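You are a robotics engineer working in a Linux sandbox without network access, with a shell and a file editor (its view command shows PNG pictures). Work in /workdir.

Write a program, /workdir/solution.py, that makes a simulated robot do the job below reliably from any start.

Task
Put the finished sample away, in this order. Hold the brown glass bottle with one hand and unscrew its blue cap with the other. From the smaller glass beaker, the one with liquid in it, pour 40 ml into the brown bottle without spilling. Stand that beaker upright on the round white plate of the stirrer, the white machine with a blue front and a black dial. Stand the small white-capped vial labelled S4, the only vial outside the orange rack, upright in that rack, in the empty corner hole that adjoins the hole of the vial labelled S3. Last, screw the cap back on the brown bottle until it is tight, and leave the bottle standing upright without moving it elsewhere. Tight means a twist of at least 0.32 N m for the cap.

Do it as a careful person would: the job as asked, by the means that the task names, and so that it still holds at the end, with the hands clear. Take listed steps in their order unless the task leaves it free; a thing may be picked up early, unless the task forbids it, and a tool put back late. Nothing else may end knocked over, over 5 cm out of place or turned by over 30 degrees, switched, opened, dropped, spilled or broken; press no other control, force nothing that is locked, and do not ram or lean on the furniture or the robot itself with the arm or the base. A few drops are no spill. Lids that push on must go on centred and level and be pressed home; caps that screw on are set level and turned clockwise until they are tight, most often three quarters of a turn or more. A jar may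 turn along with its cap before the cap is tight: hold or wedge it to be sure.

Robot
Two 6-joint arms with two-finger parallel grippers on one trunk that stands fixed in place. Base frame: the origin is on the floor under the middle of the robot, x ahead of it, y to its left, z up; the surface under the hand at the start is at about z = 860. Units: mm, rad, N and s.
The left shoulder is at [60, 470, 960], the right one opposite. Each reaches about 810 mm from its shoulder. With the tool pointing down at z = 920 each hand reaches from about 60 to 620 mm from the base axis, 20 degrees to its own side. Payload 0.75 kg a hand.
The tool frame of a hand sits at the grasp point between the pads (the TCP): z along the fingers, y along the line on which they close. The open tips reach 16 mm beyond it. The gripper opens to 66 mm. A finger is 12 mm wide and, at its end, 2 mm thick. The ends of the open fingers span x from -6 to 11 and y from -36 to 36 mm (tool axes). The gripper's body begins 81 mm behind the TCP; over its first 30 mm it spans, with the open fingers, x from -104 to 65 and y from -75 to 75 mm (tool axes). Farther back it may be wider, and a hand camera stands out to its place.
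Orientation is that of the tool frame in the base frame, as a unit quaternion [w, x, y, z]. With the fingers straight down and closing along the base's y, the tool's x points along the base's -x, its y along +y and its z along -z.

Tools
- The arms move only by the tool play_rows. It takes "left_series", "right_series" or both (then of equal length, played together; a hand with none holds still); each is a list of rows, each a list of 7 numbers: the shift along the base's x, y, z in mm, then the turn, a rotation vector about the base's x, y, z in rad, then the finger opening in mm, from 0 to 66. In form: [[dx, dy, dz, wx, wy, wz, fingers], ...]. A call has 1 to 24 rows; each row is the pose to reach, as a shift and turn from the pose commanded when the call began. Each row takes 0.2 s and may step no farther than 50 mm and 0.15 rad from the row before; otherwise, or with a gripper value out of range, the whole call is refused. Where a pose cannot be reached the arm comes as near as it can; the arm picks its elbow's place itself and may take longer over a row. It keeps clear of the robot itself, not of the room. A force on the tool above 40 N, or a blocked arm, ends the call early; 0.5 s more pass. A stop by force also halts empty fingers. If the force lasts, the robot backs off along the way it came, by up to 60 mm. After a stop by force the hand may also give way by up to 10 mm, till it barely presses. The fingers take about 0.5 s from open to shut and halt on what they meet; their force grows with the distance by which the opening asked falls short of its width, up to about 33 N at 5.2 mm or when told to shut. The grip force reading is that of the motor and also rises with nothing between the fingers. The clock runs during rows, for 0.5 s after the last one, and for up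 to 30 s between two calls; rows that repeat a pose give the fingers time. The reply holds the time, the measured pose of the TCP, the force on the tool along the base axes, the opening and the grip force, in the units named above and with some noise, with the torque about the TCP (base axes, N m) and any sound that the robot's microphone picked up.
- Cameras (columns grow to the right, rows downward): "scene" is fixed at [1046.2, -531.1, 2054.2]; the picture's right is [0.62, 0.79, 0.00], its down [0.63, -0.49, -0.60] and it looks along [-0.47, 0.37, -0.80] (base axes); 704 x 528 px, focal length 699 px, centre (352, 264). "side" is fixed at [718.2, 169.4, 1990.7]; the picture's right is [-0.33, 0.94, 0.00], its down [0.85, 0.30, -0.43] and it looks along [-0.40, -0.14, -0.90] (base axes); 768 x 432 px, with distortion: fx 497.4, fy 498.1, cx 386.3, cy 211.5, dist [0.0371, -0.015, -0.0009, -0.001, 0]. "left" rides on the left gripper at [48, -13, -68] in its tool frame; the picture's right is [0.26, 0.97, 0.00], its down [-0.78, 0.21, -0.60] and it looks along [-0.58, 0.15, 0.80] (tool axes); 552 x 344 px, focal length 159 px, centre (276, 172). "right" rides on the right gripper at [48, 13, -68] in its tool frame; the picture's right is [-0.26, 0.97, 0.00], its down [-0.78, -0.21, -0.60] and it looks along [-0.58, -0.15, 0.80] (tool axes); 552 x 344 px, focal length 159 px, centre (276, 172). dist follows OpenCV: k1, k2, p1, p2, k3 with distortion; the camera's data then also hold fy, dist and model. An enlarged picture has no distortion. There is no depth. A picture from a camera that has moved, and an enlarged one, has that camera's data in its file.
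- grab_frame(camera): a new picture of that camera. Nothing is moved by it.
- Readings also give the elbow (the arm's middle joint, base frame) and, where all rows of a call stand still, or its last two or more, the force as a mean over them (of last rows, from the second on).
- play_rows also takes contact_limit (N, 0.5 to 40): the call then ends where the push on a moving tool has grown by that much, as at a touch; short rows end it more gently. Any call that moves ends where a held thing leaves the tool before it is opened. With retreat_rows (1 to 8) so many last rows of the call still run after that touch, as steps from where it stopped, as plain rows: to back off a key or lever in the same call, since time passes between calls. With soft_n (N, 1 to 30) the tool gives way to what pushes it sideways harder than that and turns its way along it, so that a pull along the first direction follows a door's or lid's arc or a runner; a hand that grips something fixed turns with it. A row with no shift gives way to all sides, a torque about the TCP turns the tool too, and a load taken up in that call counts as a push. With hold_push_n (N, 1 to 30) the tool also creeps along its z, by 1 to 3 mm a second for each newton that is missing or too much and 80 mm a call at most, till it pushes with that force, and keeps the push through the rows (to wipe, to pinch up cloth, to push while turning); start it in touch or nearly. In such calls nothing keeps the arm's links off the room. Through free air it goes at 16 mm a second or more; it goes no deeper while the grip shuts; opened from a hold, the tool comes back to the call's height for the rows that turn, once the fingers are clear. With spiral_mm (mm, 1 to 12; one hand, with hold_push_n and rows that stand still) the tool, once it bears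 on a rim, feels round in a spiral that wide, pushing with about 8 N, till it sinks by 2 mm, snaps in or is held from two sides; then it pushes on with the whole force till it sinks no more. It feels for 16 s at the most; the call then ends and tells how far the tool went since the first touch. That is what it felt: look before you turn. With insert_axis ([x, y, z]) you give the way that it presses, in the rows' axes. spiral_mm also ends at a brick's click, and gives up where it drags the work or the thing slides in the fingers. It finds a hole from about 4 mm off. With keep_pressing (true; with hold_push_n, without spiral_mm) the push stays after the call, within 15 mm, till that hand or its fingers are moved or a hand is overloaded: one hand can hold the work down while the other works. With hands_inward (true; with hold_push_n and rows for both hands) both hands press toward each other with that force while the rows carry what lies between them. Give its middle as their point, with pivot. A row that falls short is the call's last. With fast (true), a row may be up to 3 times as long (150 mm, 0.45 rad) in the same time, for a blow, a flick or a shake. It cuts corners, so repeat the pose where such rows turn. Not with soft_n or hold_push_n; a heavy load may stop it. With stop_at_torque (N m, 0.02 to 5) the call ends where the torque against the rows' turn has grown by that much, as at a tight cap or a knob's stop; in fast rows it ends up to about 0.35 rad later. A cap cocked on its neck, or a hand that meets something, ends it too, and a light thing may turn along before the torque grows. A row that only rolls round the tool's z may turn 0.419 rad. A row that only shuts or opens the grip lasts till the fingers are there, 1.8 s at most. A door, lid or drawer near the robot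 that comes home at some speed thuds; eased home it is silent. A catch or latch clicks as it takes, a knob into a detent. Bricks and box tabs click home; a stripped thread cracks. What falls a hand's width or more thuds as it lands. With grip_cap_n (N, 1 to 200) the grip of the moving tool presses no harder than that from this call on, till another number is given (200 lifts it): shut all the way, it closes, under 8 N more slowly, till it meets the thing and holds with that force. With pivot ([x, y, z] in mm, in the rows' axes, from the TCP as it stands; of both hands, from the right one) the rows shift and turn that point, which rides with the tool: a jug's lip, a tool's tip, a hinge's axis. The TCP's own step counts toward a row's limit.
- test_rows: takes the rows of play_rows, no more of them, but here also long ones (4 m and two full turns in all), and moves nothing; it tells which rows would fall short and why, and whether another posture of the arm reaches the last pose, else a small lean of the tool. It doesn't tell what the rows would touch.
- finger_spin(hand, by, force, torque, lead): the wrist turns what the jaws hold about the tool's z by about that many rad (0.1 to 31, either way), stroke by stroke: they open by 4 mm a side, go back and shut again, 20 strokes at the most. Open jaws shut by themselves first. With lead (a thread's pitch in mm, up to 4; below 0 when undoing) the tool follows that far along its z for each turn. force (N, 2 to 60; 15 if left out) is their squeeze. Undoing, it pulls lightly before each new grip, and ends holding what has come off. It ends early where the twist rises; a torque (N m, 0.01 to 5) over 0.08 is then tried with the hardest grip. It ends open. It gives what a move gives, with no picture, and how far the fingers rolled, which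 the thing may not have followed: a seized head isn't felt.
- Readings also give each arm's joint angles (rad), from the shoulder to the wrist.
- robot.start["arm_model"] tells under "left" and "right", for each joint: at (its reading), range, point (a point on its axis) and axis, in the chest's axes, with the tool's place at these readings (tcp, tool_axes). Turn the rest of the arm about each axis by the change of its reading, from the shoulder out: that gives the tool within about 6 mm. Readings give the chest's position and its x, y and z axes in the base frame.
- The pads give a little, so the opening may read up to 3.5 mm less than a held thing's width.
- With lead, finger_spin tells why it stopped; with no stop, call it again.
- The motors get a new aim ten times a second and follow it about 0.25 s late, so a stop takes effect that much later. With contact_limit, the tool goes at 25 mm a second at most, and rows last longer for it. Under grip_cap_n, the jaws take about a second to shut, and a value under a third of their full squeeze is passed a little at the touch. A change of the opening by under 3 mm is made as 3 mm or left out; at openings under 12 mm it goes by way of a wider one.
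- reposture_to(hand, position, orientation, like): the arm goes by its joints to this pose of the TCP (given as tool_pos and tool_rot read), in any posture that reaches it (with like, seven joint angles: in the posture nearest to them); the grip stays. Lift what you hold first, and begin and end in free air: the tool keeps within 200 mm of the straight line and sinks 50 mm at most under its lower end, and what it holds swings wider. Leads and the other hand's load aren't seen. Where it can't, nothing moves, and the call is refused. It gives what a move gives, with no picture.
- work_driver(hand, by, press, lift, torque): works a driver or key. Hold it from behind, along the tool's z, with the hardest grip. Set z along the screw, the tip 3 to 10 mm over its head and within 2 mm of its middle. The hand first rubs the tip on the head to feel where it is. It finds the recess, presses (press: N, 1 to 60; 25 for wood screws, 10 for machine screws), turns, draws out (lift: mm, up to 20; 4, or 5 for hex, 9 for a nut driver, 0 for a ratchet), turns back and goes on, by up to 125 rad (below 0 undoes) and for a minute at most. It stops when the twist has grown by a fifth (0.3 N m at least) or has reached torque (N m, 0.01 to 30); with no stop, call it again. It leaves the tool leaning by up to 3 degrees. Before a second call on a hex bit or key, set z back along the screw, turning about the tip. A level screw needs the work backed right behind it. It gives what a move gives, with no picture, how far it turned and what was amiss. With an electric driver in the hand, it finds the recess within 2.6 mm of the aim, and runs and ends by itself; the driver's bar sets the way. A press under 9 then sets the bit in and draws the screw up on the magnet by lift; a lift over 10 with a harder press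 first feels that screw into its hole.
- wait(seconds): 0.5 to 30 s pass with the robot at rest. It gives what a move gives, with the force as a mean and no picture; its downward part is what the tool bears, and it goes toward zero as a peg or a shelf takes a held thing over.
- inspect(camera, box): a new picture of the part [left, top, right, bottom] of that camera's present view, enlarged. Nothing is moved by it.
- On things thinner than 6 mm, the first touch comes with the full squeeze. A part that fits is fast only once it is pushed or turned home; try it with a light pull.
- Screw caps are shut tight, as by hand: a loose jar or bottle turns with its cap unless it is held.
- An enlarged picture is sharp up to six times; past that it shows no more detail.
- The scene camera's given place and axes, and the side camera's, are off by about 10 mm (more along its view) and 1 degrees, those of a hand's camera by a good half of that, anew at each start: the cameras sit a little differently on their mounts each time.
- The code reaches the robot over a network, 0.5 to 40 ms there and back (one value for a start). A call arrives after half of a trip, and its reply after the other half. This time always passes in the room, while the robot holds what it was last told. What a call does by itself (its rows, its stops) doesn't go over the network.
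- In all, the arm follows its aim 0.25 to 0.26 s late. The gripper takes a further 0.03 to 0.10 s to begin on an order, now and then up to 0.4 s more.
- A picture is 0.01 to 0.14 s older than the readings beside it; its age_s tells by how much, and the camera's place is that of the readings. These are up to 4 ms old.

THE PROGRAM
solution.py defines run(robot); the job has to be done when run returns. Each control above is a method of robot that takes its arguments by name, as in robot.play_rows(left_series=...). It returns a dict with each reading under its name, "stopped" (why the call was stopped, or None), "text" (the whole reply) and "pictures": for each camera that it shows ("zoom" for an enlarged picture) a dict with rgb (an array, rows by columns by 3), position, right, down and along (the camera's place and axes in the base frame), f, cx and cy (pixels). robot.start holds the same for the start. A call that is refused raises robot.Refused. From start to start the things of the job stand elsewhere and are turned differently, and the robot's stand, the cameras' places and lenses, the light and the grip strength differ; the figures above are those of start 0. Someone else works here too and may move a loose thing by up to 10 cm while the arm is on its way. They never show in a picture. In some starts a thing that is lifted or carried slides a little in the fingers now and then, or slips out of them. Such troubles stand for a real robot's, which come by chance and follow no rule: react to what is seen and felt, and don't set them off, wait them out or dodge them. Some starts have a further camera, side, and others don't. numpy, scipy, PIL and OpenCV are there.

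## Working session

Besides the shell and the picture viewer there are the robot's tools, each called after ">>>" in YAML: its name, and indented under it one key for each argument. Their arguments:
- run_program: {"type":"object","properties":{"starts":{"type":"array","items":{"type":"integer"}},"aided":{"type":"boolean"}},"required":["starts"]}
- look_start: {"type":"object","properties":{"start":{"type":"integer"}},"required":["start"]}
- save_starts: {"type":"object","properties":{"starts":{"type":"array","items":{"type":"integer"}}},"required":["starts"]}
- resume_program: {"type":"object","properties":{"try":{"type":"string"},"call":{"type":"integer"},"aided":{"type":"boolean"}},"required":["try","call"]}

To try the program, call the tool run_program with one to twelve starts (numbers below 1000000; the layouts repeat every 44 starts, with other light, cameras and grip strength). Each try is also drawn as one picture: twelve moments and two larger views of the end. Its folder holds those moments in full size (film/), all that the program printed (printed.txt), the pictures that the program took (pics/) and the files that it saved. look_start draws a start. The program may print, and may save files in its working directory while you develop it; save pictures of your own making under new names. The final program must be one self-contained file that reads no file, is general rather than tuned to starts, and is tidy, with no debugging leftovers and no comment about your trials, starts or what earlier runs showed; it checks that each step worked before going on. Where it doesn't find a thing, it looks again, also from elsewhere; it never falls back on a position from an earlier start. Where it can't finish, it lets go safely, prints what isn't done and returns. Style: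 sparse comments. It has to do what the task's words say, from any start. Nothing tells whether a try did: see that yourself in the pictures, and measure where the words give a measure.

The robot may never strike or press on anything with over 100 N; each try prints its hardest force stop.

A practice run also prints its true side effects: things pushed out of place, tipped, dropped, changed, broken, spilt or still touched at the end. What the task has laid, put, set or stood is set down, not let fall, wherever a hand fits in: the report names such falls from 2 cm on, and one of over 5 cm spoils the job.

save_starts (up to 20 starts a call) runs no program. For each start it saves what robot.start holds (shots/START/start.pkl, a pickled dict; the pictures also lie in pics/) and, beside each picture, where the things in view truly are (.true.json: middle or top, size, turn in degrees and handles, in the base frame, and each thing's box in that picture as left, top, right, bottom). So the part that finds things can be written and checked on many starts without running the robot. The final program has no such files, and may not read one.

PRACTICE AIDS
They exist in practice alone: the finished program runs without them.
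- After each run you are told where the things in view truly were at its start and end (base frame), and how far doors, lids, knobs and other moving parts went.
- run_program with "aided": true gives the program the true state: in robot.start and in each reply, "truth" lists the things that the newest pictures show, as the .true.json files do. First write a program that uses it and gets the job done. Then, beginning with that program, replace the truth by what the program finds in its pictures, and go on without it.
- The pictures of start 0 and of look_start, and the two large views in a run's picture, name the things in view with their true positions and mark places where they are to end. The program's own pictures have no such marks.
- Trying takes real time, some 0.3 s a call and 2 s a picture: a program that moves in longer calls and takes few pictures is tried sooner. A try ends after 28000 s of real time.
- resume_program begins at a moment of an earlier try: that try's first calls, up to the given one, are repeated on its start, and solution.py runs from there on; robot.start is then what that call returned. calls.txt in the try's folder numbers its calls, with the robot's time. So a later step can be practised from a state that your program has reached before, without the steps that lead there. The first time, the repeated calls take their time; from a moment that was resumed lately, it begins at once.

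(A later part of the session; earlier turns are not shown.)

>>> run_program:
  starts: [37,10,24,29]
  aided: true

```text
start 37: the program ran to its end; ended at 744 s after 433 calls; force stops 0; side effects: none; picture: runs/056_start37/film.png
truly, at the start (base frame, mm): lab bottle middle [348.0, -92.0, 928.0], turned 3.0 degrees; small beaker middle [436.0, -285.0, 896.0], turned 29.0 degrees; stirrer plate top [700.0, -220.0, 930.0], turned -90.0 degrees; sample vial middle [400.0, 0.0, 888.0], turned -90.0 degrees; vial rack back third hole top [583.0, 34.0, 864.0], turned -87.0 degrees; cap middle [348.0, -92.0, 989.0], turned 3.0 degrees; fluorescence detector zero key middle [601.0, 540.0, 992.0], slid to -0.0 (shut 0.0, open 1.0); vial cap middle [400.0, 0.0, 914.0], turned -90.0 degrees; fluorescence detector read key middle [601.0, 540.0, 961.0], slid to -0.0 (shut 0.0, open 1.0); fluorescence detector ok key middle [600.0, 568.0, 953.0], slid to -0.0 (shut 0.0, open 1.0); cell lid middle [694.0, 411.0, 1059.0], turned to -0.0 degrees (shut 0.0, open 120.0); medium beaker middle [535.0, -210.0, 907.0], turned -70.0 degrees; glass syringe middle [537.0, 274.0, 865.0], turned 86.0 degrees; bottle cap middle [650.0, -95.0, 1023.0], turned -90.0 degrees; vial cap middle [541.0, 32.0, 918.0], turned -84.0 degrees; stir bar middle [538.0, -111.0, 864.0], turned -70.0 degrees
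truly, at the end (base frame, mm): lab bottle middle [348.0, -89.0, 928.0], turned 12.0 degrees; small beaker middle [697.0, -220.0, 966.0], turned 24.0 degrees; stirrer plate top [700.0, -220.0, 930.0], turned -90.0 degrees; sample vial middle [585.0, 34.0, 892.0], turned -77.0 degrees; vial rack back third hole top [583.0, 34.0, 864.0], turned -87.0 degrees; measuring cylinder middle [540.0, -540.0, 985.0], turned -90.0 degrees; fluorescence detector zero key middle [601.0, 540.0, 992.0], slid to -0.0 (shut 0.0, open 1.0); sponge middle [525.0, -350.0, 873.0]; fluorescence detector read key middle [601.0, 540.0, 961.0], slid to -0.0 (shut 0.0, open 1.0); mixer cup middle [630.0, -430.0, 951.0], slid to -0.0 (shut 0.0, open 4.0); cap middle [348.0, -89.0, 989.0], turned 167.0 degrees; fluorescence detector ok key middle [600.0, 568.0, 953.0], slid to -0.0 (shut 0.0, open 1.0); medium beaker middle [535.0, -210.0, 907.0], turned -70.0 degrees; cell lid middle [694.0, 411.0, 1059.0], turned to -0.0 degrees (shut 0.0, open 120.0); vortex mixer middle [630.0, -430.0, 899.0], turned -95.0 degrees; glass syringe middle [537.0, 274.0, 865.0], turned 86.0 degrees
truly, parts that move: fluorescence detector zero key slides from 0 (shut) to 1 (open) mm: -0 at the start, -0 to -0 on the way, -0 at the end; fluorescence detector read key slides from 0 (shut) to 1 (open) mm: -0 at the start, -0 to -0 on the way, -0 at the end; fluorescence detector ok key slides from 0 (shut) to 1 (open) mm: -0 at the start, -0 to -0 on the way, -0 at the end; cell lid turns from 0 (shut) to 120 (open) degrees: -0 at the start, -0 to -0 on the way, -0 at the end; mixer cup slides from 0 (shut) to 4 (open) mm: -0 at the start, -0 to -0 on the way, -0 at the end; stirrer dial turns from 0 (shut) to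 180 (open) degrees: 0 at the start, 0 to 0 on the way, 0 at the end; spare eject button slides from 0 (shut) to 2 (open) mm: -0 at the start, -0 to -0 on the way, -0 at the end; syringe plunger slides from 0 (shut) to 60 (open) mm: -0 at the start, -0 to -0 on the way, -0 at the end
Poured 41.7 ml.
DONE [56.9, 15.2] 0.81 10.2

start 10: the program ran to its end; ended at 731 s after 428 calls; force stops 0; side effects: none; picture: runs/056_start10/film.png
truly, at the start (base frame, mm): lab bottle middle [316.0, -110.0, 928.0], turned 26.0 degrees; small beaker middle [415.0, -247.0, 896.0], turned -63.0 degrees; stirrer plate top [700.0, -170.0, 930.0], turned -90.0 degrees; sample vial middle [400.0, 50.0, 888.0], turned -90.0 degrees; vial rack back third hole top [583.0, 84.0, 864.0], turned -87.0 degrees; cap middle [316.0, -110.0, 989.0], turned 26.0 degrees; fluorescence detector zero key middle [601.0, 590.0, 992.0], slid to -0.0 (shut 0.0, open 1.0); fluorescence detector ex key middle [600.0, 610.0, 999.0], slid to -0.0 (shut 0.0, open 1.0); fluorescence detector read key middle [601.0, 590.0, 961.0], slid to -0.0 (shut 0.0, open 1.0); fluorescence detector digit two key middle [599.0, 644.0, 999.0], slid to -0.0 (shut 0.0, open 1.0); fluorescence detector ok key middle [600.0, 618.0, 953.0], slid to -0.0 (shut 0.0, open 1.0); medium beaker middle [535.0, -160.0, 907.0], turned -70.0 degrees; vial cap middle [400.0, 50.0, 914.0], turned -90.0 degrees; cell lid middle [694.0, 461.0, 1059.0], turned to -0.0 degrees (shut 0.0, open 120.0); glass syringe middle [537.0, 324.0, 865.0], turned 86.0 degrees; sponge middle [525.0, -300.0, 873.0]
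truly, at the end (base frame, mm): lab bottle middle [314.0, -107.0, 928.0], turned 32.0 degrees; small beaker middle [698.0, -168.0, 966.0], turned -71.0 degrees; stirrer plate top [700.0, -170.0, 930.0], turned -90.0 degrees; sample vial middle [586.0, 83.0, 892.0], turned -76.0 degrees; vial rack back third hole top [583.0, 84.0, 864.0], turned -87.0 degrees; measuring cylinder middle [540.0, -490.0, 985.0], turned -90.0 degrees; cap middle [314.0, -107.0, 989.0], turned -18.0 degrees; fluorescence detector zero key middle [601.0, 590.0, 992.0], slid to -0.0 (shut 0.0, open 1.0); sponge middle [525.0, -300.0, 873.0]; mixer cup middle [630.0, -380.0, 951.0], slid to -0.0 (shut 0.0, open 4.0); fluorescence detector ex key middle [600.0, 610.0, 999.0], slid to -0.0 (shut 0.0, open 1.0); fluorescence detector read key middle [601.0, 590.0, 961.0], slid to -0.0 (shut 0.0, open 1.0); glass syringe middle [537.0, 324.0, 865.0], turned 86.0 degrees; fluorescence detector digit two key middle [599.0, 644.0, 999.0], slid to -0.0 (shut 0.0, open 1.0); weighing dish middle [538.0, -585.0, 871.0], turned -90.0 degrees; jar lid middle [535.0, -670.0, 929.0], turned -100.0 degrees
truly, parts that move: fluorescence detector zero key slides from 0 (shut) to 1 (open) mm: -0 at the start, -0 to -0 on the way, -0 at the end; fluorescence detector ex key slides from 0 (shut) to 1 (open) mm: -0 at the start, -0 to -0 on the way, -0 at the end; fluorescence detector read key slides from 0 (shut) to 1 (open) mm: -0 at the start, -0 to -0 on the way, -0 at the end; fluorescence detector digit two key slides from 0 (shut) to 1 (open) mm: -0 at the start, -0 to -0 on the way, -0 at the end; fluorescence detector ok key slides from 0 (shut) to 1 (open) mm: -0 at the start, -0 to -0 on the way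, -0 at the end; cell lid turns from 0 (shut) to 120 (open) degrees: -0 at the start, -0 to -0 on the way, -0 at the end; stirrer dial turns from 0 (shut) to 180 (open) degrees: 0 at the start, 0 to 0 on the way, 0 at the end; mixer cup slides from 0 (shut) to 4 (open) mm: -0 at the start, -0 to -0 on the way, -0 at the end
Poured 40.4 ml.
DONE [56.1, 15.7] 0.8 7.5

start 24: the program ran to its end; ended at 842 s after 481 calls; force stops 0; side effects: none; picture: runs/056_start24/film.png
truly, at the start (base frame, mm): lab bottle middle [365.0, -113.0, 928.0], turned -103.0 degrees; small beaker middle [418.0, -211.0, 896.0], turned -19.0 degrees; stirrer plate top [700.0, -120.0, 930.0], turned -90.0 degrees; sample vial middle [400.0, 100.0, 888.0], turned -90.0 degrees; vial rack back third hole top [583.0, 134.0, 864.0], turned -87.0 degrees; cap middle [365.0, -113.0, 989.0], turned -103.0 degrees; vial cap middle [400.0, 100.0, 914.0], turned -90.0 degrees; fluorescence detector zero key middle [601.0, 640.0, 992.0], slid to -0.0 (shut 0.0, open 1.0); medium beaker middle [535.0, -110.0, 907.0], turned -70.0 degrees; fluorescence detector read key middle [601.0, 640.0, 961.0], slid to -0.0 (shut 0.0, open 1.0); cell lid middle [694.0, 511.0, 1059.0], turned to -0.0 degrees (shut 0.0, open 120.0); glass syringe middle [537.0, 374.0, 865.0], turned 86.0 degrees; fluorescence detector ok key middle [600.0, 668.0, 953.0], slid to -0.0 (shut 0.0, open 1.0); sponge middle [525.0, -250.0, 873.0]; sealed reference cell middle [608.0, 389.0, 891.0], turned -94.0 degrees; syringe plunger middle [531.0, 296.0, 865.0], slid to -0.0 (shut 0.0, open 60.0)
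truly, at the end (base frame, mm): lab bottle middle [415.0, -90.0, 928.0], turned -105.0 degrees; small beaker middle [697.0, -121.0, 966.0], turned -23.0 degrees; stirrer plate top [700.0, -120.0, 930.0], turned -90.0 degrees; sample vial middle [584.0, 133.0, 892.0], turned -75.0 degrees; vial rack back third hole top [583.0, 134.0, 864.0], turned -87.0 degrees; measuring cylinder middle [540.0, -440.0, 985.0], turned -90.0 degrees; jar lid middle [535.0, -620.0, 929.0], turned -100.0 degrees; glass syringe middle [537.0, 374.0, 865.0], turned 86.0 degrees; weighing dish middle [538.0, -535.0, 871.0], turned -90.0 degrees; syringe plunger middle [531.0, 296.0, 865.0], slid to -0.0 (shut 0.0, open 60.0); vial cap middle [537.0, 216.0, 918.0], turned -100.0 degrees; mixer cup middle [630.0, -330.0, 951.0], slid to -0.0 (shut 0.0, open 4.0); salt jar middle [535.0, -620.0, 896.0], turned -100.0 degrees; fluorescence detector zero key middle [601.0, 640.0, 992.0], slid to -0.0 (shut 0.0, open 1.0); cap middle [415.0, -90.0, 989.0], turned 88.0 degrees; sealed reference cell middle [608.0, 389.0, 891.0], turned -94.0 degrees
truly, parts that move: fluorescence detector zero key slides from 0 (shut) to 1 (open) mm: -0 at the start, -0 to -0 on the way, -0 at the end; fluorescence detector read key slides from 0 (shut) to 1 (open) mm: -0 at the start, -0 to -0 on the way, -0 at the end; cell lid turns from 0 (shut) to 120 (open) degrees: -0 at the start, -0 to -0 on the way, -0 at the end; fluorescence detector ok key slides from 0 (shut) to 1 (open) mm: -0 at the start, -0 to -0 on the way, -0 at the end; syringe plunger slides from 0 (shut) to 60 (open) mm: -0 at the start, -0 to -0 on the way, -0 at the end; mixer cup slides from 0 (shut) to 4 (open) mm: -0 at the start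, -0 to -0 on the way, -0 at the end; stirrer dial turns from 0 (shut) to 180 (open) degrees: 0 at the start, 0 to 0 on the way, 0 at the end; spare eject button slides from 0 (shut) to 2 (open) mm: -0 at the start, -0 to -0 on the way, -0 at the end
FAIL pour 146 Failed('the bottle is no longer where it was')
Poured 39.3 ml.
DONE [58.1, 18.8] 0.85 9.6

start 29: the program ran to its end; ended at 756 s after 437 calls; force stops 0; side effects: none; picture: runs/056_start29/film.png
truly, at the start (base frame, mm): lab bottle middle [429.0, -120.0, 928.0], turned -176.0 degrees; small beaker middle [412.0, -286.0, 896.0], turned -139.0 degrees; stirrer plate top [700.0, -220.0, 930.0], turned -90.0 degrees; sample vial middle [400.0, 0.0, 888.0], turned -90.0 degrees; vial rack back third hole top [583.0, 34.0, 864.0], turned -87.0 degrees; cap middle [429.0, -120.0, 989.0], turned -176.0 degrees; fluorescence detector zero key middle [601.0, 541.0, 992.0], slid to -0.0 (shut 0.0, open 1.0); fluorescence detector read key middle [601.0, 541.0, 961.0], slid to -0.0 (shut 0.0, open 1.0); fluorescence detector ok key middle [600.0, 569.0, 953.0], slid to -0.0 (shut 0.0, open 1.0); vial cap middle [400.0, 0.0, 914.0], turned -90.0 degrees; medium beaker middle [535.0, -210.0, 907.0], turned -70.0 degrees; cell lid middle [694.0, 411.0, 1059.0], turned to -0.0 degrees (shut 0.0, open 120.0); glass syringe middle [537.0, 274.0, 865.0], turned 86.0 degrees; sponge middle [525.0, -350.0, 873.0]; bottle cap middle [650.0, -95.0, 1023.0], turned -90.0 degrees; stirrer dial middle [586.0, -259.0, 894.0], turned to 0.0 degrees (shut 0.0, open 180.0)
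truly, at the end (base frame, mm): lab bottle middle [425.0, -119.0, 928.0], turned -172.0 degrees; small beaker middle [700.0, -220.0, 966.0], turned -143.0 degrees; stirrer plate top [700.0, -220.0, 930.0], turned -90.0 degrees; sample vial middle [585.0, 34.0, 892.0], turned -76.0 degrees; vial rack back third hole top [583.0, 34.0, 864.0], turned -87.0 degrees; measuring cylinder middle [540.0, -540.0, 985.0], turned -90.0 degrees; fluorescence detector zero key middle [601.0, 541.0, 992.0], slid to -0.0 (shut 0.0, open 1.0); sponge middle [525.0, -350.0, 873.0]; fluorescence detector read key middle [601.0, 541.0, 961.0], slid to -0.0 (shut 0.0, open 1.0); cap middle [425.0, -119.0, 989.0], turned 141.0 degrees; fluorescence detector ok key middle [600.0, 569.0, 953.0], slid to -0.0 (shut 0.0, open 1.0); mixer cup middle [630.0, -430.0, 951.0], slid to -0.0 (shut 0.0, open 4.0); cell lid middle [694.0, 411.0, 1059.0], turned to -0.0 degrees (shut 0.0, open 120.0); medium beaker middle [535.0, -210.0, 907.0], turned -70.0 degrees; glass syringe middle [537.0, 274.0, 865.0], turned 86.0 degrees; vortex mixer middle [630.0, -430.0, 899.0], turned -95.0 degrees
truly, parts that move: fluorescence detector zero key slides from 0 (shut) to 1 (open) mm: -0 at the start, -0 to -0 on the way, -0 at the end; fluorescence detector read key slides from 0 (shut) to 1 (open) mm: -0 at the start, -0 to -0 on the way, -0 at the end; fluorescence detector ok key slides from 0 (shut) to 1 (open) mm: -0 at the start, -0 to -0 on the way, -0 at the end; cell lid turns from 0 (shut) to 120 (open) degrees: -0 at the start, -0 to -0 on the way, -0 at the end; stirrer dial turns from 0 (shut) to 180 (open) degrees: 0 at the start, 0 to 0 on the way, 0 at the end; mixer cup slides from 0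 (shut) to 4 (open) mm: -0 at the start, -0 to -0 on the way, -0 at the end; spare eject button slides from 0 (shut) to 2 (open) mm: -0 at the start, -0 to -0 on the way, -0 at the end; spare computer power button slides from 0 (shut) to 2 (open) mm: -0 at the start, -0 to -0 on the way, -0 at the end
Poured 40.4 ml.
DONE [54.4, 14.0] 1.01 7.5
```

```bash
cd /workdir && for s in 37 10 24 29; do echo == $s; grep -h 'mind' runs/056_start$s/log.txt | cut -c1-150 | awk '{print}' | head -60 | wc -l; done; grep -h 'mind' runs/056_start24/log.txt | cut -c1-170 | head -50
```

```text
== 37
28
== 10
35
== 24
29
== 29
32
[63 t144] fit Bottle mind n90 sh 0.59 [ 361.2 -110.8   -0.5] moved [-2.4  2.2 -0.2] tilt0.0 err [-3.8  2.2 -0.5]
[65 t147] fit Bottle mind n90 sh 0.56 [ 361.2 -110.8   -0.4] moved [-2.5  2.2 -0.2] tilt0.0 err [-3.8  2.2 -0.4]
[67 t149] fit Bottle mind n90 sh 0.54 [ 361.3 -110.8   -0.3] moved [-2.4  2.2 -0.1] tilt0.0 err [-3.7  2.2 -0.3]
[107 t231] fit Bottle mind n69 sh 0.70 [ 360.6 -109.7    0. ] moved [-2.6  2.7  0.1] tilt0.0 err [-3.4  2.3  0. ]
[109 t234] fit Bottle mind n69 sh 0.70 [ 360.6 -109.7    0. ] moved [-2.6  2.7  0.1] tilt0.0 err [-3.4  2.3  0. ]
[146 t287] fit Bottle mind n76 sh 0.07 [ 362.7 -108.7    0.3] moved [-0.9  2.6  0.1] tilt0.0 err [-55.3 -17.7   0.3]
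  File "solution.py", line 1331, in mind_bottle
[165 t312] fit Bottle mind n90 sh 0.56 [415.  -89.2   0.2] moved [-1.9  1.1 -0.4] tilt0.0 err [-3.   1.8  0.2]
[169 t316] fit Bottle mind n90 sh 0.57 [415.  -89.2   0.2] moved [-1.9  1.1 -0.4] tilt0.0 err [-3.   1.8  0.2]
[171 t318] fit Bottle mind n90 sh 0.57 [415.  -89.2   0.2] moved [-1.9  1.1 -0.4] tilt0.0 err [-3.   1.8  0.2]
[194 t364] fit Bottle mind n81 sh 0.38 [415.  -89.2   0.3] moved [-1.9  1.  -0.3] tilt0.0 err [-3.   1.8  0.3]
[196 t366] fit Bottle mind n90 sh 0.53 [415.1 -89.2   0.3] moved [-1.8  1.  -0.2] tilt0.0 err [-2.9  1.8  0.3]
[220 t400] fit Bottle mind n90 sh 0.54 [415.1 -89.2   0.3] moved [-1.8  1.1 -0.2] tilt0.0 err [-2.9  1.8  0.3]
[233 t413] fit Bottle mind n90 sh 0.53 [415.1 -89.2   0.3] moved [-1.8  1.  -0.2] tilt0.0 err [-2.9  1.8  0.3]
[236 t416] fit Bottle mind n90 sh 0.53 [415.1 -89.2   0.3] moved [-1.8  1.1 -0.2] tilt0.0 err [-2.9  1.8  0.3]
[238 t418] fit Bottle mind n90 sh 0.54 [415.1 -89.2   0.3] moved [-1.8  1.1 -0.2] tilt0.0 err [-2.9  1.8  0.3]
[252 t437] fit Bottle mind n32 sh 0.38 [418.5 -94.    0.5] moved [ 1.7 -3.8 -0. ] tilt0.0 err [ 0.5 -3.   0.5]
[276 t478] fit Bottle mind n90 sh 0.53 [415.1 -89.2   0.3] moved [-1.8  1.1 -0.2] tilt0.0 err [-2.9  1.8  0.3]
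[278 t479] fit Bottle mind n90 sh 0.53 [415.1 -89.2   0.3] moved [-1.8  1.1 -0.2] tilt0.0 err [-2.9  1.8  0.3]
[285 t489] fit Bottle mind n90 sh 0.53 [415.1 -89.2   0.3] moved [-1.8  1.  -0.2] tilt0.0 err [-2.9  1.8  0.3]
[287 t490] fit Bottle mind n90 sh 0.53 [415.1 -89.2   0.3] moved [-1.8  1.1 -0.2] tilt0.0 err [-2.9  1.8  0.3]
[293 t498] fit Bottle mind n90 sh 0.54 [415.1 -89.2   0.3] moved [-1.8  1.1 -0.2] tilt0.0 err [-2.9  1.8  0.3]
[295 t500] fit Bottle mind n90 sh 0.56 [415.1 -89.2   0.3] moved [-1.8  1.1 -0.3] tilt0.0 err [-2.9  1.8  0.3]
[306 t513] fit Bottle mind n90 sh 0.52 [415.1 -89.2   0.3] moved [-1.8  1.1 -0.2] tilt0.0 err [-2.9  1.8  0.3]
[308 t515] fit Bottle mind n90 sh 0.53 [415.1 -89.2   0.3] moved [-1.8  1.1 -0.2] tilt0.0 err [-2.9  1.8  0.3]
[349 t595] fit Bottle mind n90 sh 0.48 [415.2 -89.7   1.3] moved [-1.4  0.7 -0.2] tilt0.0 err [-2.8  1.3  1.3]
[351 t598] fit Bottle mind n90 sh 0.47 [415.2 -89.7   1.4] moved [-1.4  0.7 -0.2] tilt0.0 err [-2.8  1.3  1.4]
[353 t600] fit Bottle mind n90 sh 0.48 [415.2 -89.7   1.4] moved [-1.4  0.7 -0.2] tilt0.0 err [-2.8  1.3  1.4]
[364 t615] fit Bottle mind n68 sh 0.47 [415.2 -89.6   2.2] moved [-3.1  3.2 -0.1] tilt0.0 err [-2.8  1.4  2.2]
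```

```bash
cd /workdir && cat src/a_core.py
```

```text
"""Put the finished sample away: open the bottle, pour, stow beaker and vial, close the bottle.

Units are mm, rad, N and ml. The arms are first calibrated against the bench top.
"""
import copy

import cv2
import numpy as np
from scipy.ndimage import map_coordinates
from scipy.optimize import least_squares, minimize
from scipy.spatial import cKDTree
from scipy.spatial.transform import Rotation

BENCH = 860.0
UP = np.array([0.0, 0.0, 1.0])
OPEN = 66.0


class Failed(Exception):
    """A step could not be done."""


def turn(vector):
    return Rotation.from_rotvec(vector).as_matrix()


def turn_of(matrix):
    return Rotation.from_matrix(matrix).as_rotvec()


def rot_y(a):
    c, s = np.cos(a), np.sin(a)
    return np.array([[c, 0, s], [0, 1, 0], [-s, 0, c]])


def rot_z(a):
    c, s = np.cos(a), np.sin(a)
    return np.array([[c, -s, 0], [s, c, 0], [0, 0, 1]])


def facing(heading, pitch, roll=0.0):
    """Tool axes for fingers that point along heading, pitch below level."""
    return rot_z(heading) @ rot_y(np.pi / 2 + pitch) @ rot_z(roll)


def norm(v):
    return float(np.linalg.norm(v))


def unit(v):
    return np.asarray(v, float) / norm(v)


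def wrap(a):
    return (a + np.pi) % (2 * np.pi) - np.pi


def bearing(v):
    return float(np.arctan2(v[1], v[0]))


def level(a):
    return np.array([np.cos(a), np.sin(a), 0.0])


def at(xy, height):
    return np.array([xy[0], xy[1], BENCH + height])


def apart(a, b):
    return norm(np.subtract(a[:2], b[:2]))


class View:
    """A picture with its pinhole camera."""

    def __init__(self, picture):
        self.rgb = picture['rgb']
        self.f = picture['f']
        self.centre = np.array([picture['cx'], picture['cy']], float)
        self.p = np.array(picture['position'], float)
        u, _, v = np.linalg.svd(np.array([picture[k] for k in ('right', 'down', 'along')], float).T)
        self.R = u @ v
        self.signals = {}

    def signal(self, make):
        if make not in self.signals:
            self.signals[make] = make(self.rgb)
        return self.signals[make]

    def placed(self, R, p):
        view = copy.copy(self)
        view.R, view.p = R, p
        return view

    def shifted(self, x):
        return self.placed(turn(x[3:]) @ self.R, self.p + x[:3])

    def depth(self, points):
        return (np.asarray(points, float) - self.p) @ self.R[:, 2]

    def project(self, points):
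        d = (np.asarray(points, float) - self.p) @ self.R
        return self.centre + self.f * d[..., :2] / np.maximum(d[..., 2:], 1e-3)

    def ray(self, uv):
        d = (np.asarray(uv, float) - self.centre) / self.f
        return np.concatenate([d, np.ones(d.shape[:-1] + (1,))], -1) @ self.R.T

    def hit(self, uv, height=0.0):
        d = self.ray(uv)
        return self.p + d * ((BENCH + height - self.p[2]) / d[..., 2:])

    def inside(self, uv, margin=0):
        h, w = self.rgb.shape[:2]
        return (uv[..., 0] > margin) & (uv[..., 0] < w - margin) & (uv[..., 1] > margin) & (uv[..., 1] < h - margin)

    def sample(self, image, uv):
        uv = (uv - 0.5).astype(np.float32)
        return cv2.remap(image, uv[..., 0], uv[..., 1], cv2.INTER_LINEAR, borderMode=cv2.BORDER_REPLICATE)


class Arm:
    """One arm: kinematics, calibration and moves that allow for the joints' friction."""

    UPPER, UPPER_LEAN, FORE, HAND = 305.85, 0.196, 300.0, 199.8
    JOINTS = [0, 1, 3, 4, 5, 6]
    PLAY = np.array([0.0025, 0.018, 0.008, 0.002, 0.003, 0.002])
    STIFFNESS = 1000 * np.array([100.0, 265.0, 227.0, 20.0, 37.0, 12.0])
    LEAST_BEND = 0.42
    other = None

    def __init__(self, robot, side):
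        self.robot, self.side = robot, side
        start = robot.start
        model = start['arm_model'][side]
        self.base = np.add(start['chest position'], model['point'][1])
        self.sign = np.array([1.0] * 6 if side == 'right' else [-1.0, 1, 1, -1, 1, -1])
        self.limits = np.array(model['range'])[self.JOINTS].T
        self.error = np.zeros(15)
        self.camera_error, self.camera_spread = np.zeros(6), np.array([5, 5, 6, 0.008, 0.008, 0.008])
        self.grip = OPEN
        self.read(start)
        self.aim, self.push = self.q, np.zeros(6)
        R, p = self.forward(self.q)
        camera = View(start['pictures'][side])
        self.mount = R.T @ camera.R, R.T @ (camera.p - p)
        self.frame = camera.rgb.shape[1::-1], camera.f, camera.centre

    def chain(self, q):
        waist = rot_z(q[0])
        elbow = self.base + (waist @ rot_y(q[1] + self.UPPER_LEAN))[:, 2] * self.UPPER
        fore = waist @ rot_y(q[1] + q[2])
        wrist = elbow + fore[:, 2] * self.FORE
        rolled = fore @ rot_z(q[3])
        R = rolled @ rot_y(q[4]) @ rot_z(q[5])
        axes = np.array([UP, waist[:, 1], waist[:, 1], fore[:, 2], rolled[:, 1], R[:, 2]])
        return R, wrist + R[:, 2] * self.HAND, axes, np.array([self.base, self.base, elbow, wrist, wrist, wrist])

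    def forward(self, q):
        return self.chain(q)[:2]

    def jacobian(self, q):
        _, p, axes, points = self.chain(q)
        return np.vstack([np.cross(axes, p - points).T, axes.T])

    def levers(self, q):
        """How far upper arm, forearm and hand stand out from the shoulder's plumb line, each up to 1."""
        R, _, axes, _ = self.chain(q)
        out = np.cross(R[:, 2], -UP)
        return np.sin(q[1] + self.UPPER_LEAN), np.sin(q[1] + q[2]), axes @ out

    def sag(self, q):
        upper, fore, hand = self.levers(q)
        return 1e-3 * np.array([0, 18 * upper + 13 * fore + 5 * hand[1], 4 * fore + 2 * hand[2], 0, 5 * hand[4], 0])

    def offsets(self, q, error=None):
        e = self.error if error is None else error
        upper, fore, hand = self.levers(q)
        return e[:6] + [0, e[12] * (upper + 0.7 * fore), e[13] * fore, e[14] * hand[3], e[14] * hand[4], 0]

    def pose(self, q=None, error=None):
        """True axes and place of the tool at these joint readings."""
        q = self.q if q is None else q
        return self.forward(q + self.offsets(q, error))

    def eye(self, q=None, error=None):
        e = self.error if error is None else error
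        R, p = self.pose(q, e)
        return R @ turn(e[9:12]) @ self.mount[0], p + R @ (self.mount[1] + e[6:9])

    def balls(self, q):
        """Balls (x, y, z, radius) that roughly cover the arm."""
        R, p, _, joints = self.chain(q)
        nodes = np.c_[[self.base - 100 * UP, self.base, joints[2], joints[3], p - 130 * R[:, 2], p - 90 * R[:, 2], p],
                      [60, 50, 40, 40, 40, 75, 20]]
        return np.vstack([np.linspace(a, b, n) for a, b, n in zip(nodes, nodes[1:], (2, 7, 7, 2, 1, 4))])

    def hides(self, eye, points, q=None):
        """Which points the arm hides from an eye."""
        balls = self.balls(self.q if q is None else q)
        rays = np.reshape(points, (-1, 3)) - eye
        length = np.linalg.norm(rays, axis=1, keepdims=True)
        along = rays / length @ (balls[:, :3] - eye).T
        return np.any((((balls[:, :3] - eye) ** 2).sum(1) - along ** 2 < balls[:, 3] ** 2) & (along < length), axis=1)

    def stretch(self, q):
        return norm(self.chain(q)[3][3] - self.base)

    def solve(self, R, p, near=None):
        """Joint readings that truly put the tool at this pose, or None."""
        w = p - R[:, 2] * self.HAND - self.base
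        out = np.hypot(w[0], w[1])
        c = (w @ w - self.UPPER ** 2 - self.FORE ** 2) / (2 * self.UPPER * self.FORE)
        if not -1 < c < np.cos(self.LEAST_BEND - self.UPPER_LEAN):
            return None
        bend = np.arccos(c)
        lean = np.arctan2(out, w[2]) - np.arctan2(self.FORE * np.sin(bend), self.UPPER + self.FORE * np.cos(bend))
        M = (rot_z(bearing(w)) @ rot_y(lean + bend)).T @ R
        found = []
        for s in (1, -1):
            q = np.array([bearing(w), lean - self.UPPER_LEAN, bend + self.UPPER_LEAN, np.arctan2(s * M[1, 2], s * M[0, 2]),
                          s * np.arccos(np.clip(M[2, 2], -1, 1)), np.arctan2(s * M[2, 1], -s * M[2, 0])])
            q -= self.offsets(q - self.offsets(q))
            if np.all(q > self.limits[0] + 0.03) and np.all(q < self.limits[1] - 0.03):
                found.append(q)
        return min(found, key=lambda q: abs(q[3]) if near is None else np.abs(q - near).sum(), default=None)

    def read(self, reply):
        self.reply = reply
        self.width = reply[self.side + '_grip_width']
        q = np.array(reply[self.side + '_joint angles'])[self.JOINTS] * self.sign
        _, p, axes, points = self.chain(q)
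        at_elbow = np.zeros((3, 6))
        at_elbow[:, :2] = np.cross(axes[:2], points[2] - self.base).T
        A = np.vstack([self.jacobian(q)[:3] / 0.15, at_elbow / 0.15, np.eye(6) / 6e-4])
        b = np.r_[(reply[self.side + '_tool_pos'] - p) / 0.15, (reply[self.side + '_elbow'] - points[2]) / 0.15, np.zeros(6)]
        self.q = q + np.linalg.lstsq(A, b, rcond=None)[0]

    def call(self, tool, **arguments):
        reply = getattr(self.robot, tool)(**arguments)
        for arm in (self, self.other):
            arm.read(reply)
        return reply

    @property
    def lag(self):
        """How far the motors' aim leads the joints: what friction can explain, and any push asked for."""
        return self.push + np.clip(self.aim - self.push - self.q, -self.PLAY, self.PLAY)

    def play(self, aims, grip=None, **options):
        """Send motor aims (joint space) as rows; gives why it stopped, or None."""
        self.grip = self.grip if grip is None else float(np.clip(grip, 0, OPEN))
        while len(aims):
            last = self.q + self.lag
            R0, p0 = Ra, pa = self.forward(last - self.sag(last))
            rows = []
            while len(aims) and len(rows) < 24:
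                share = 1.0
                while True:
                    aim = last + share * (aims[0] - last)
                    R, p = self.forward(aim - self.sag(aim))
                    if norm(p - pa) < 48 and norm(turn_of(R @ Ra.T)) < 0.145:
                        break
                    share *= 0.7
                aims = aims[1:] if share == 1 else aims
                last, Ra, pa = aim, R, p
                rows.append([float(v) for v in (*(p - p0), *turn_of(R @ R0.T), self.grip)])
            stop = self.call('play_rows', **{self.side + '_series': rows}, **options)['stopped']
            self.aim = last
            if stop:
                for arm in (self, self.other):
                    arm.aim, arm.push = arm.q + arm.sag(arm.q), np.zeros(6)
                return stop
        return None

    def give(self):
        """How far the tool yields upward, in mm for each newton."""
        return float(self.jacobian(self.q)[2] ** 2 @ (1 / self.STIFFNESS))

    def press(self, force):
        """Keep bearing down with this force on what the tool rests on."""
        push = -force * self.jacobian(self.q)[2] / self.STIFFNESS
        if not self.play([self.q + self.lag + s * (push - self.push) for s in (0.3, 0.6, 0.85, 1)]):
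            self.push = push

    def follow(self, path, rest=0, **options):
        """Pass through joint readings, one a row, leading each joint by its friction."""
        aims, lag, last = [], self.lag, self.q
        for q in path:
            lag = np.clip(lag + 6 * (q - last), -self.PLAY, self.PLAY)
            aims.append(q + lag)
            last = q
        return self.play(aims + aims[-1:] * rest, **options)

    @staticmethod
    def eased(rows):
        """Shares of a way that takes this many rows at full speed, with a soft start and stop."""
        n = int(np.ceil(rows)) + (3 if rows > 1 else 1)
        k = np.arange(n)
        speed = np.minimum(1, np.minimum((k + 1) / 2.5, (n - k - 0.5) / 3))
        return np.cumsum(speed) / speed.sum()

    def swing(self, goal, speed=180.0, **options):
        """Go to joint readings by the joints."""
        poses = [self.forward(self.q + s * (goal - self.q)) for s in np.linspace(0, 1, 9)]
        way = max(max(norm(b[1] - a[1]), 300 * norm(turn_of(b[0] @ a[0].T))) for a, b in zip(poses, poses[1:])) * 8
        way = max(way, 150 * np.abs(goal - self.q).max())
        return self.follow([self.q + s * (goal - self.q) for s in self.eased(way / (0.2 * speed))], **options)

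    def trace(self, poses, q=None):
        """Joint readings along true poses, or None where one is out of reach."""
        path = []
        for R, p in poses:
            q = self.solve(R, p, q)
            if q is None:
                return None
            path.append(q)
        return path

    def line(self, R, p, speed=100.0, **options):
        """Go straight to a true pose, or by the joints where a straight wrist would have to flip."""
        R0, p0 = self.pose()
        w = turn_of(R @ R0.T)
        way = max(norm(p - p0), 200 * norm(w))
        path = self.trace([(turn(s * w) @ R0, p0 + s * (p - p0)) for s in self.eased(way / (0.2 * speed))], self.q)
        if path is None or abs(self.q[4]) < 0.05 or np.abs(np.diff([self.q] + path, axis=0)).max() > 0.5:
            goal = self.solve(R, p, self.q)
            if goal is None:
                raise Failed(f'the {self.side} hand does not reach {np.round(p)}')
            return self.swing(goal, speed, **options)
        return self.follow(path, **options)

    def nudge(self, R, p, slack, tilt, point):
        """Bring a point of the tool to its place at this pose. Shoulder and elbow stick, so they move only if they must."""
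        Rn, pn = self.pose()
        J = self.jacobian(self.q + self.offsets(self.q))
        J[:3] += np.cross(J[3:].T, Rn @ point).T
        scale = np.r_[slack, [tilt] * 3]
        A, b = J / scale[:, None], np.r_[p + R @ point - pn - Rn @ point, turn_of(R @ Rn.T)] / scale
        for free in ([0, 3, 4, 5], [0, 2, 3, 4, 5], [0, 1, 3, 4, 5], list(range(6))):
            step = np.zeros(6)
            step[free] = np.linalg.solve(A[:, free].T @ A[:, free] + 100 * np.eye(len(free)), A[:, free].T @ b)
            if norm(b - A @ step) < 0.8:
                break
        lag = np.where(np.abs(step) > 4e-4, np.sign(step) * self.PLAY, self.lag)
        lag[1:3] = np.where(step[1:3] == 0, 0.3 * self.lag[1:3], lag[1:3])
        first, last = self.q + 0.3 * self.lag + 0.7 * lag, self.q + step + lag
        return self.play([first + s * (last - first) for s in (0, 0.3, 0.55, 0.75, 0.9, 1, 1)])

    def settle(self, R, p, across=0.7, height=2.0, tilt=0.02, point=np.zeros(3), tries=6):
        """Correct the rest error of a point of the tool."""
        for _ in range(tries):
            Rn, pn = self.pose()
            miss = p + R @ point - pn - Rn @ point
            if norm(miss[:2]) < across and abs(miss[2]) < height and norm(turn_of(R @ Rn.T)) < tilt:
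                return True
            self.nudge(R, p, [across / 3, across / 3, height], tilt, point)
        return False

    def fingers(self, width, rest=1, **options):
        return self.play([self.q + self.lag] * (1 + rest), grip=width, **options)

    def look(self, target=None, radius=None):
        """A picture from the hand, enlarged round a target if one is given."""
        (w, h), f, centre = self.frame
        R, p = self.eye()
        box = [0, 0, w, h] if target is None else box_round((target - p) @ R, radius, f, centre, w, h)
        view = View(self.robot.inspect(camera=self.side, box=box)['pictures']['zoom']).placed(R, p)
        view.q = self.q.copy()
        return view


def box_round(d, radius, f, centre, w, h):
    """Part of a w by h picture that shows a ball at d (camera axes)."""
    if d[2] < 20:
        return [0, 0, w, h]
    uv = centre + f * d[:2] / d[2]
    half_h = float(np.clip(radius * f * norm(d) / d[2] ** 2, h / 12, h / 2))
    half = np.array([half_h * w / h, half_h])
    uv = np.clip(uv, half, [w, h] - half)
    return [int(round(v)) for v in (*(uv - half), *(uv + half))]
```

```bash
cd /workdir && for s in 37 10 24 29; do echo == $s; grep -h 'fit Bottle mind' runs/056_start$s/log.txt | awk '{printf "%s:%s/%s ", $1,$6,$8}'; echo; grep -h 'check_b\|chec' runs/056_start$s/log.txt | cut -c1-140; done; cat dev/inst.py | head -120
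```

```text
== 37
[61:n82/0.60 [63:n42/0.45 [65:n58/0.47 [138:n82/0.67 [140:n82/0.62 [143:n82/0.62 [147:n82/0.66 [149:n82/0.63 [173:n82/0.63 [175:n82/0.63 [193:n82/0.67 [195:n82/0.65 [198:n82/0.63 [206:n82/0.66 [208:n82/0.63 [211:n82/0.63 [214:n82/0.65 [216:n82/0.66 [230:n82/0.63 [232:n82/0.63 [258:n28/0.50 [265:n73/0.59 [267:n82/0.62 [287:n48/0.40 [289:n82/0.62 [324:n66/0.76 [326:n42/0.52 [328:n60/0.55 
[162 t312] fit Bottle check_bottle<tip<g sh 0.52 [351.1 -90.7   1. ] moved [-0.8 -0.4  0.4] tilt0.0 err [3.1 0.3 1. ]
== 10
[62:n83/0.58 [64:n83/0.55 [66:n83/0.58 [104:n69/0.71 [106:n69/0.71 [137:n52/0.75 [139:n53/0.62 [142:n83/0.64 [146:n83/0.63 [148:n83/0.63 [172:n83/0.63 [174:n83/0.64 [176:n83/0.63 [195:n49/0.71 [197:n50/0.60 [200:n83/0.64 [208:n51/0.71 [210:n52/0.58 [213:n83/0.61 [216:n83/0.61 [218:n83/0.60 [230:n60/0.63 [232:n65/0.60 [256:n83/0.61 [258:n83/0.61 [264:n83/0.63 [266:n83/0.61 [272:n83/0.61 [274:n83/0.63 [285:n83/0.63 [287:n83/0.61 [323:n83/0.58 [325:n83/0.54 [327:n83/0.58 [337:n69/0.68 
[161 t310] fit Bottle check_bottle<tip<g sh 0.47 [ 306.3 -107.9    0.4] moved [-0.3  0.3  0.3] tilt0.0 err [-8.7  1.1  0.4]
== 24
[63:n90/0.59 [65:n90/0.56 [67:n90/0.54 [107:n69/0.70 [109:n69/0.70 [146:n76/0.07 [165:n90/0.56 [169:n90/0.57 [171:n90/0.57 [194:n81/0.38 [196:n90/0.53 [220:n90/0.54 [233:n90/0.53 [236:n90/0.53 [238:n90/0.54 [252:n32/0.38 [276:n90/0.53 [278:n90/0.53 [285:n90/0.53 [287:n90/0.53 [293:n90/0.54 [295:n90/0.56 [306:n90/0.52 [308:n90/0.53 [349:n90/0.48 [351:n90/0.47 [353:n90/0.48 [364:n68/0.47 
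[183 t337] fit Bottle check_bottle<tip<g sh 0.50 [416.2 -89.9   0.7] moved [-0.7  0.3  0.2] tilt0.0 err [-1.8  1.1  0.7]
== 29
[61:n82/0.56 [63:n82/0.54 [106:n47/0.68 [108:n47/0.64 [141:n82/0.70 [143:n82/0.65 [146:n82/0.62 [150:n82/0.66 [152:n82/0.62 [176:n82/0.66 [178:n82/0.63 [193:n82/0.65 [196:n82/0.67 [198:n82/0.66 [201:n82/0.63 [209:n82/0.68 [211:n82/0.63 [214:n82/0.65 [217:n82/0.65 [219:n82/0.65 [234:n82/0.62 [236:n82/0.65 [262:n29/0.27 [269:n42/0.52 [271:n62/0.55 [277:n44/0.57 [279:n61/0.54 [289:n25/0.27 [291:n63/0.54 [329:n65/0.75 [331:n40/0.60 [333:n56/0.50 
[164 t321] fit Bottle check_bottle<tip<g sh 0.35 [ 427.2 -122.     0.9] moved [-0.7  0.1  0.1] tilt0.0 err [1.2 1.  0.9]


import inspect as _insp, traceback
G={}
def drawfit(v,edges,p,R=np.eye(3),reach=1.5,scale=1.0):
    im=cv2.resize(v.rgb,None,fx=scale,fy=scale,interpolation=cv2.INTER_CUBIC).copy(); place=lambda c:p+c@R.T
    def dots(uv,col,r):
        for q in uv*scale-.5:
            if abs(q).max()<5000: cv2.circle(im,(int(q[0]*16),int(q[1]*16)),r,col,-1,cv2.LINE_AA,4)
    for e in edges:
        dots(v.project(place(e.points(lambda c:v.project(place(c))))),(255,0,0),12)
        dots(e.seek(v,place,reach)[1],(0,255,0),12)
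    return im
def say(*a):
    r=G['r']; print('[%d t%.0f]'%(r.n,r.last.get('t',0)),*a,flush=True,file=G.setdefault('f',None) or G.update(f=open('log.txt','a')) or G['f'])
def who(k=2,n=2): return '<'.join(f.function for f in _insp.stack()[k:k+n])
TN={'Bottle':('lab bottle',68),'Cap':('cap',13),'Beaker':('small beaker',36),'Vial':('sample vial',28),'Plate':('stirrer plate',70)}
def true_of(name):
    t=G['r'].truth.get(name)
    if name=='sample vial': t=G['r'].vial
    return None if t is None else np.array(t.get('centre',t.get('top')),float)
_fit=fit
def fit(views,edges,p,R=np.eye(3),*a,**k):
    out=_fit(views,edges,p,R,*a,**k)
    fr=_insp.stack()[1]; me=fr.frame.f_locals.get('self'); w=who(2,3); cl=type(me).__name__
    if cl=='NoneType': cl='Cap'
    if cl=='Job': cl='Bottle'; w='mind n%d'%edges[0].seek(views[0],lambda c:p+c,1)[3]
    if cl=='CapWork': cl='Cap' if edges[0].signal is blueness else 'Bottle'
    if cl=='Pouring': cl='Bottle'
    if cl=='Racking': cl='Vial'
    e=''
    if cl in TN and 'follow' not in w and true_of(TN[cl][0]) is not None: e='err %s'%(out[0]+out[1][:,2]*TN[cl][1]-true_of(TN[cl][0]))
    say('fit',cl,w,'sh',' '.join('%.2f'%s for s in out[2]),out[0]-[0,0,BENCH],'moved',out[0]-p,'tilt%.1f'%np.degrees(np.arccos(min(1,out[1][2,2]))),e)
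    if w[:4]=='mind' and out[2][0]>.5: return out
    G['k']=G.get('k',0)+1; name='f%03d_%d_%s'%(G['r'].n,G['k'],cl)
    cv2.imwrite(name+'.jpg',drawfit(views[-1],edges,out[0],out[1])[...,::-1])
    if G.get('keep'):
        v=copy.copy(views[-1]); v.signals={}; v.fit=(p,R,out); keep(name,v)
    return out
_play=Arm.play
def _p(self,aims,grip=None,**o):
    s=_play(self,aims,grip,**o)
    if s or extra(self.reply)[1:] or G.get('verbose'): say(self.side,who(3,4),'stop:',s,*ft(self),'w%.1f'%self.width,self.pose()[1]-[0,0,BENCH],extra(self.reply))
    return s
Arm.play=_p
def watch(cls,name,after):
    f=getattr(cls,name)
    def g(self,*a,**k):
        out=f(self,*a,**k); m=after(self,out,*a); m and say(cls.__name__+'.'+name,m); return out
    setattr(cls,name,g)
def fmt(*a): return ' '.join('%.2f'%x if isinstance(x,(float,np.floating)) else str(x) for x in a)
def light(job):
    for v in [job.bench.given,job.bench.overview]+[s[1] for s in job.bench.sightings]: v.signals.clear()
    for s in job.bench.sightings: s[1].rgb=s[1].rgb[:1,:1].copy()
_travel=Hand.travel
def travel(s,goal,*a,**k):
    if goal is not None:
        h,t=s.room([s.q]),s.room([goal])
        if min(h,t)<6: say('TIGHT',s.side,who(2,3),'%.1f %.1f'%(h,t))
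    return _travel(s,goal,*a,**k)
Hand.travel=travel
watch(Hand,'shut',lambda s,o,*a:fmt(s.side,a[0],s.width,s.pose()[1]-[0,0,BENCH]))
watch(Hand,'ease',lambda s,o,*a:fmt(who(3,1),o,*ft(s),s.carried()[1]-[0,0,BENCH]))
watch(CapWork,'stroke',lambda s,o,*a:fmt(a[0],s.heading(),*ft(s.turner),'tw',s.twist(),s.turner.pose()[1]-[0,0,BENCH],'hw',s.holder.width,(o or '')[:60]) if s.turner.grip==0 else None)
watch(CapWork,'hold',lambda s,o,*a:fmt(s.holder.side,s.pitch,*s.ends,'w',s.holder.width))
watch(CapWork,'tighten',lambda s,o,*a:G.update(tw=round(s.twist(),2),screwed=round(s.screwed,1)) or fmt(s.screwed,s.twist()))
watch(Beaker,'content',lambda s,o,*a:fmt(o))
watch(Pouring,'plan_pour',lambda s,o,*a:fmt(*o,'spout',s.spout))
watch(Pouring,'tip',lambda s,o,*a:fmt(*np.degrees(a[2:]),G.get('tilt',0.)))
watch(Pouring,'measure',lambda s,o,*a:G.setdefault('ml',[]).append(round(o,1)) or fmt(o))
watch(Racking,'choose_hole',lambda s,o,*a:fmt(s.hole,s.rack.hole(s.hole)))
watch(Bench,'calibrate',lambda s,o,*a:fmt(sum(x[0] is a[0] for x in s.sightings)))
watch(Job,'search',lambda s,o,*a:print('searched',a[1].name,G['r'].n) or fmt(a[1].name,a[1].place))
watch(Bottle,'confirm',lambda s,o,*a:fmt(o,s.capped,'blue',np.median(a[0].sample(a[0].signal(blueness),a[0].project(s.place+ring(8,130,12))[None]))))
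watch(Hand,'call',lambda s,o,*a:a[0]=='wait' and s.load and s.carried()[0][2,2]<.7 and G.update(tilt=np.degrees(np.arccos(s.carried()[0][2,2]))) or None)
_review=Hand.review
def review(s,limit=np.inf):
    old=s.seat; look=s.look; box=[]
    s.look=lambda *a:box.append(look(*a)) or box[-1]
    try: return _review(s,limit)
    finally:
        del s.look
        cl=type(s.load).__name__; ax,foot=s.carried(); t=G['r'].truth.get(TN[cl][0]); e=''
        if cl=='Vial': t=G['r'].vial
        if t: e=fmt('err',foot+ax[:,2]*TN[cl][1]-t['centre'],'tilt',np.degrees(np.arccos(min(1,ax[2,2]))),t.get('tilt'))
        say('review',cl,who(2,2),'same' if s.seat[1] is old[1] else fmt('NEW turn',np.degrees(turn_of(s.seat[0]@s.first_seat[0].T)),'foot',s.seat[1]-s.first_seat[1]),e)
        if cl=='Beaker':
            v=box[0]; v.signals={}; v.tool=s.pose(); v.seat=old; v.truth=t; name='f%03d_r_Beaker'%G['r'].n; keep(name,v)
            cv2.imwrite(name+'.jpg',drawfit(v,s.load.edges,foot,ax)[...,::-1])
Hand.review=review
```

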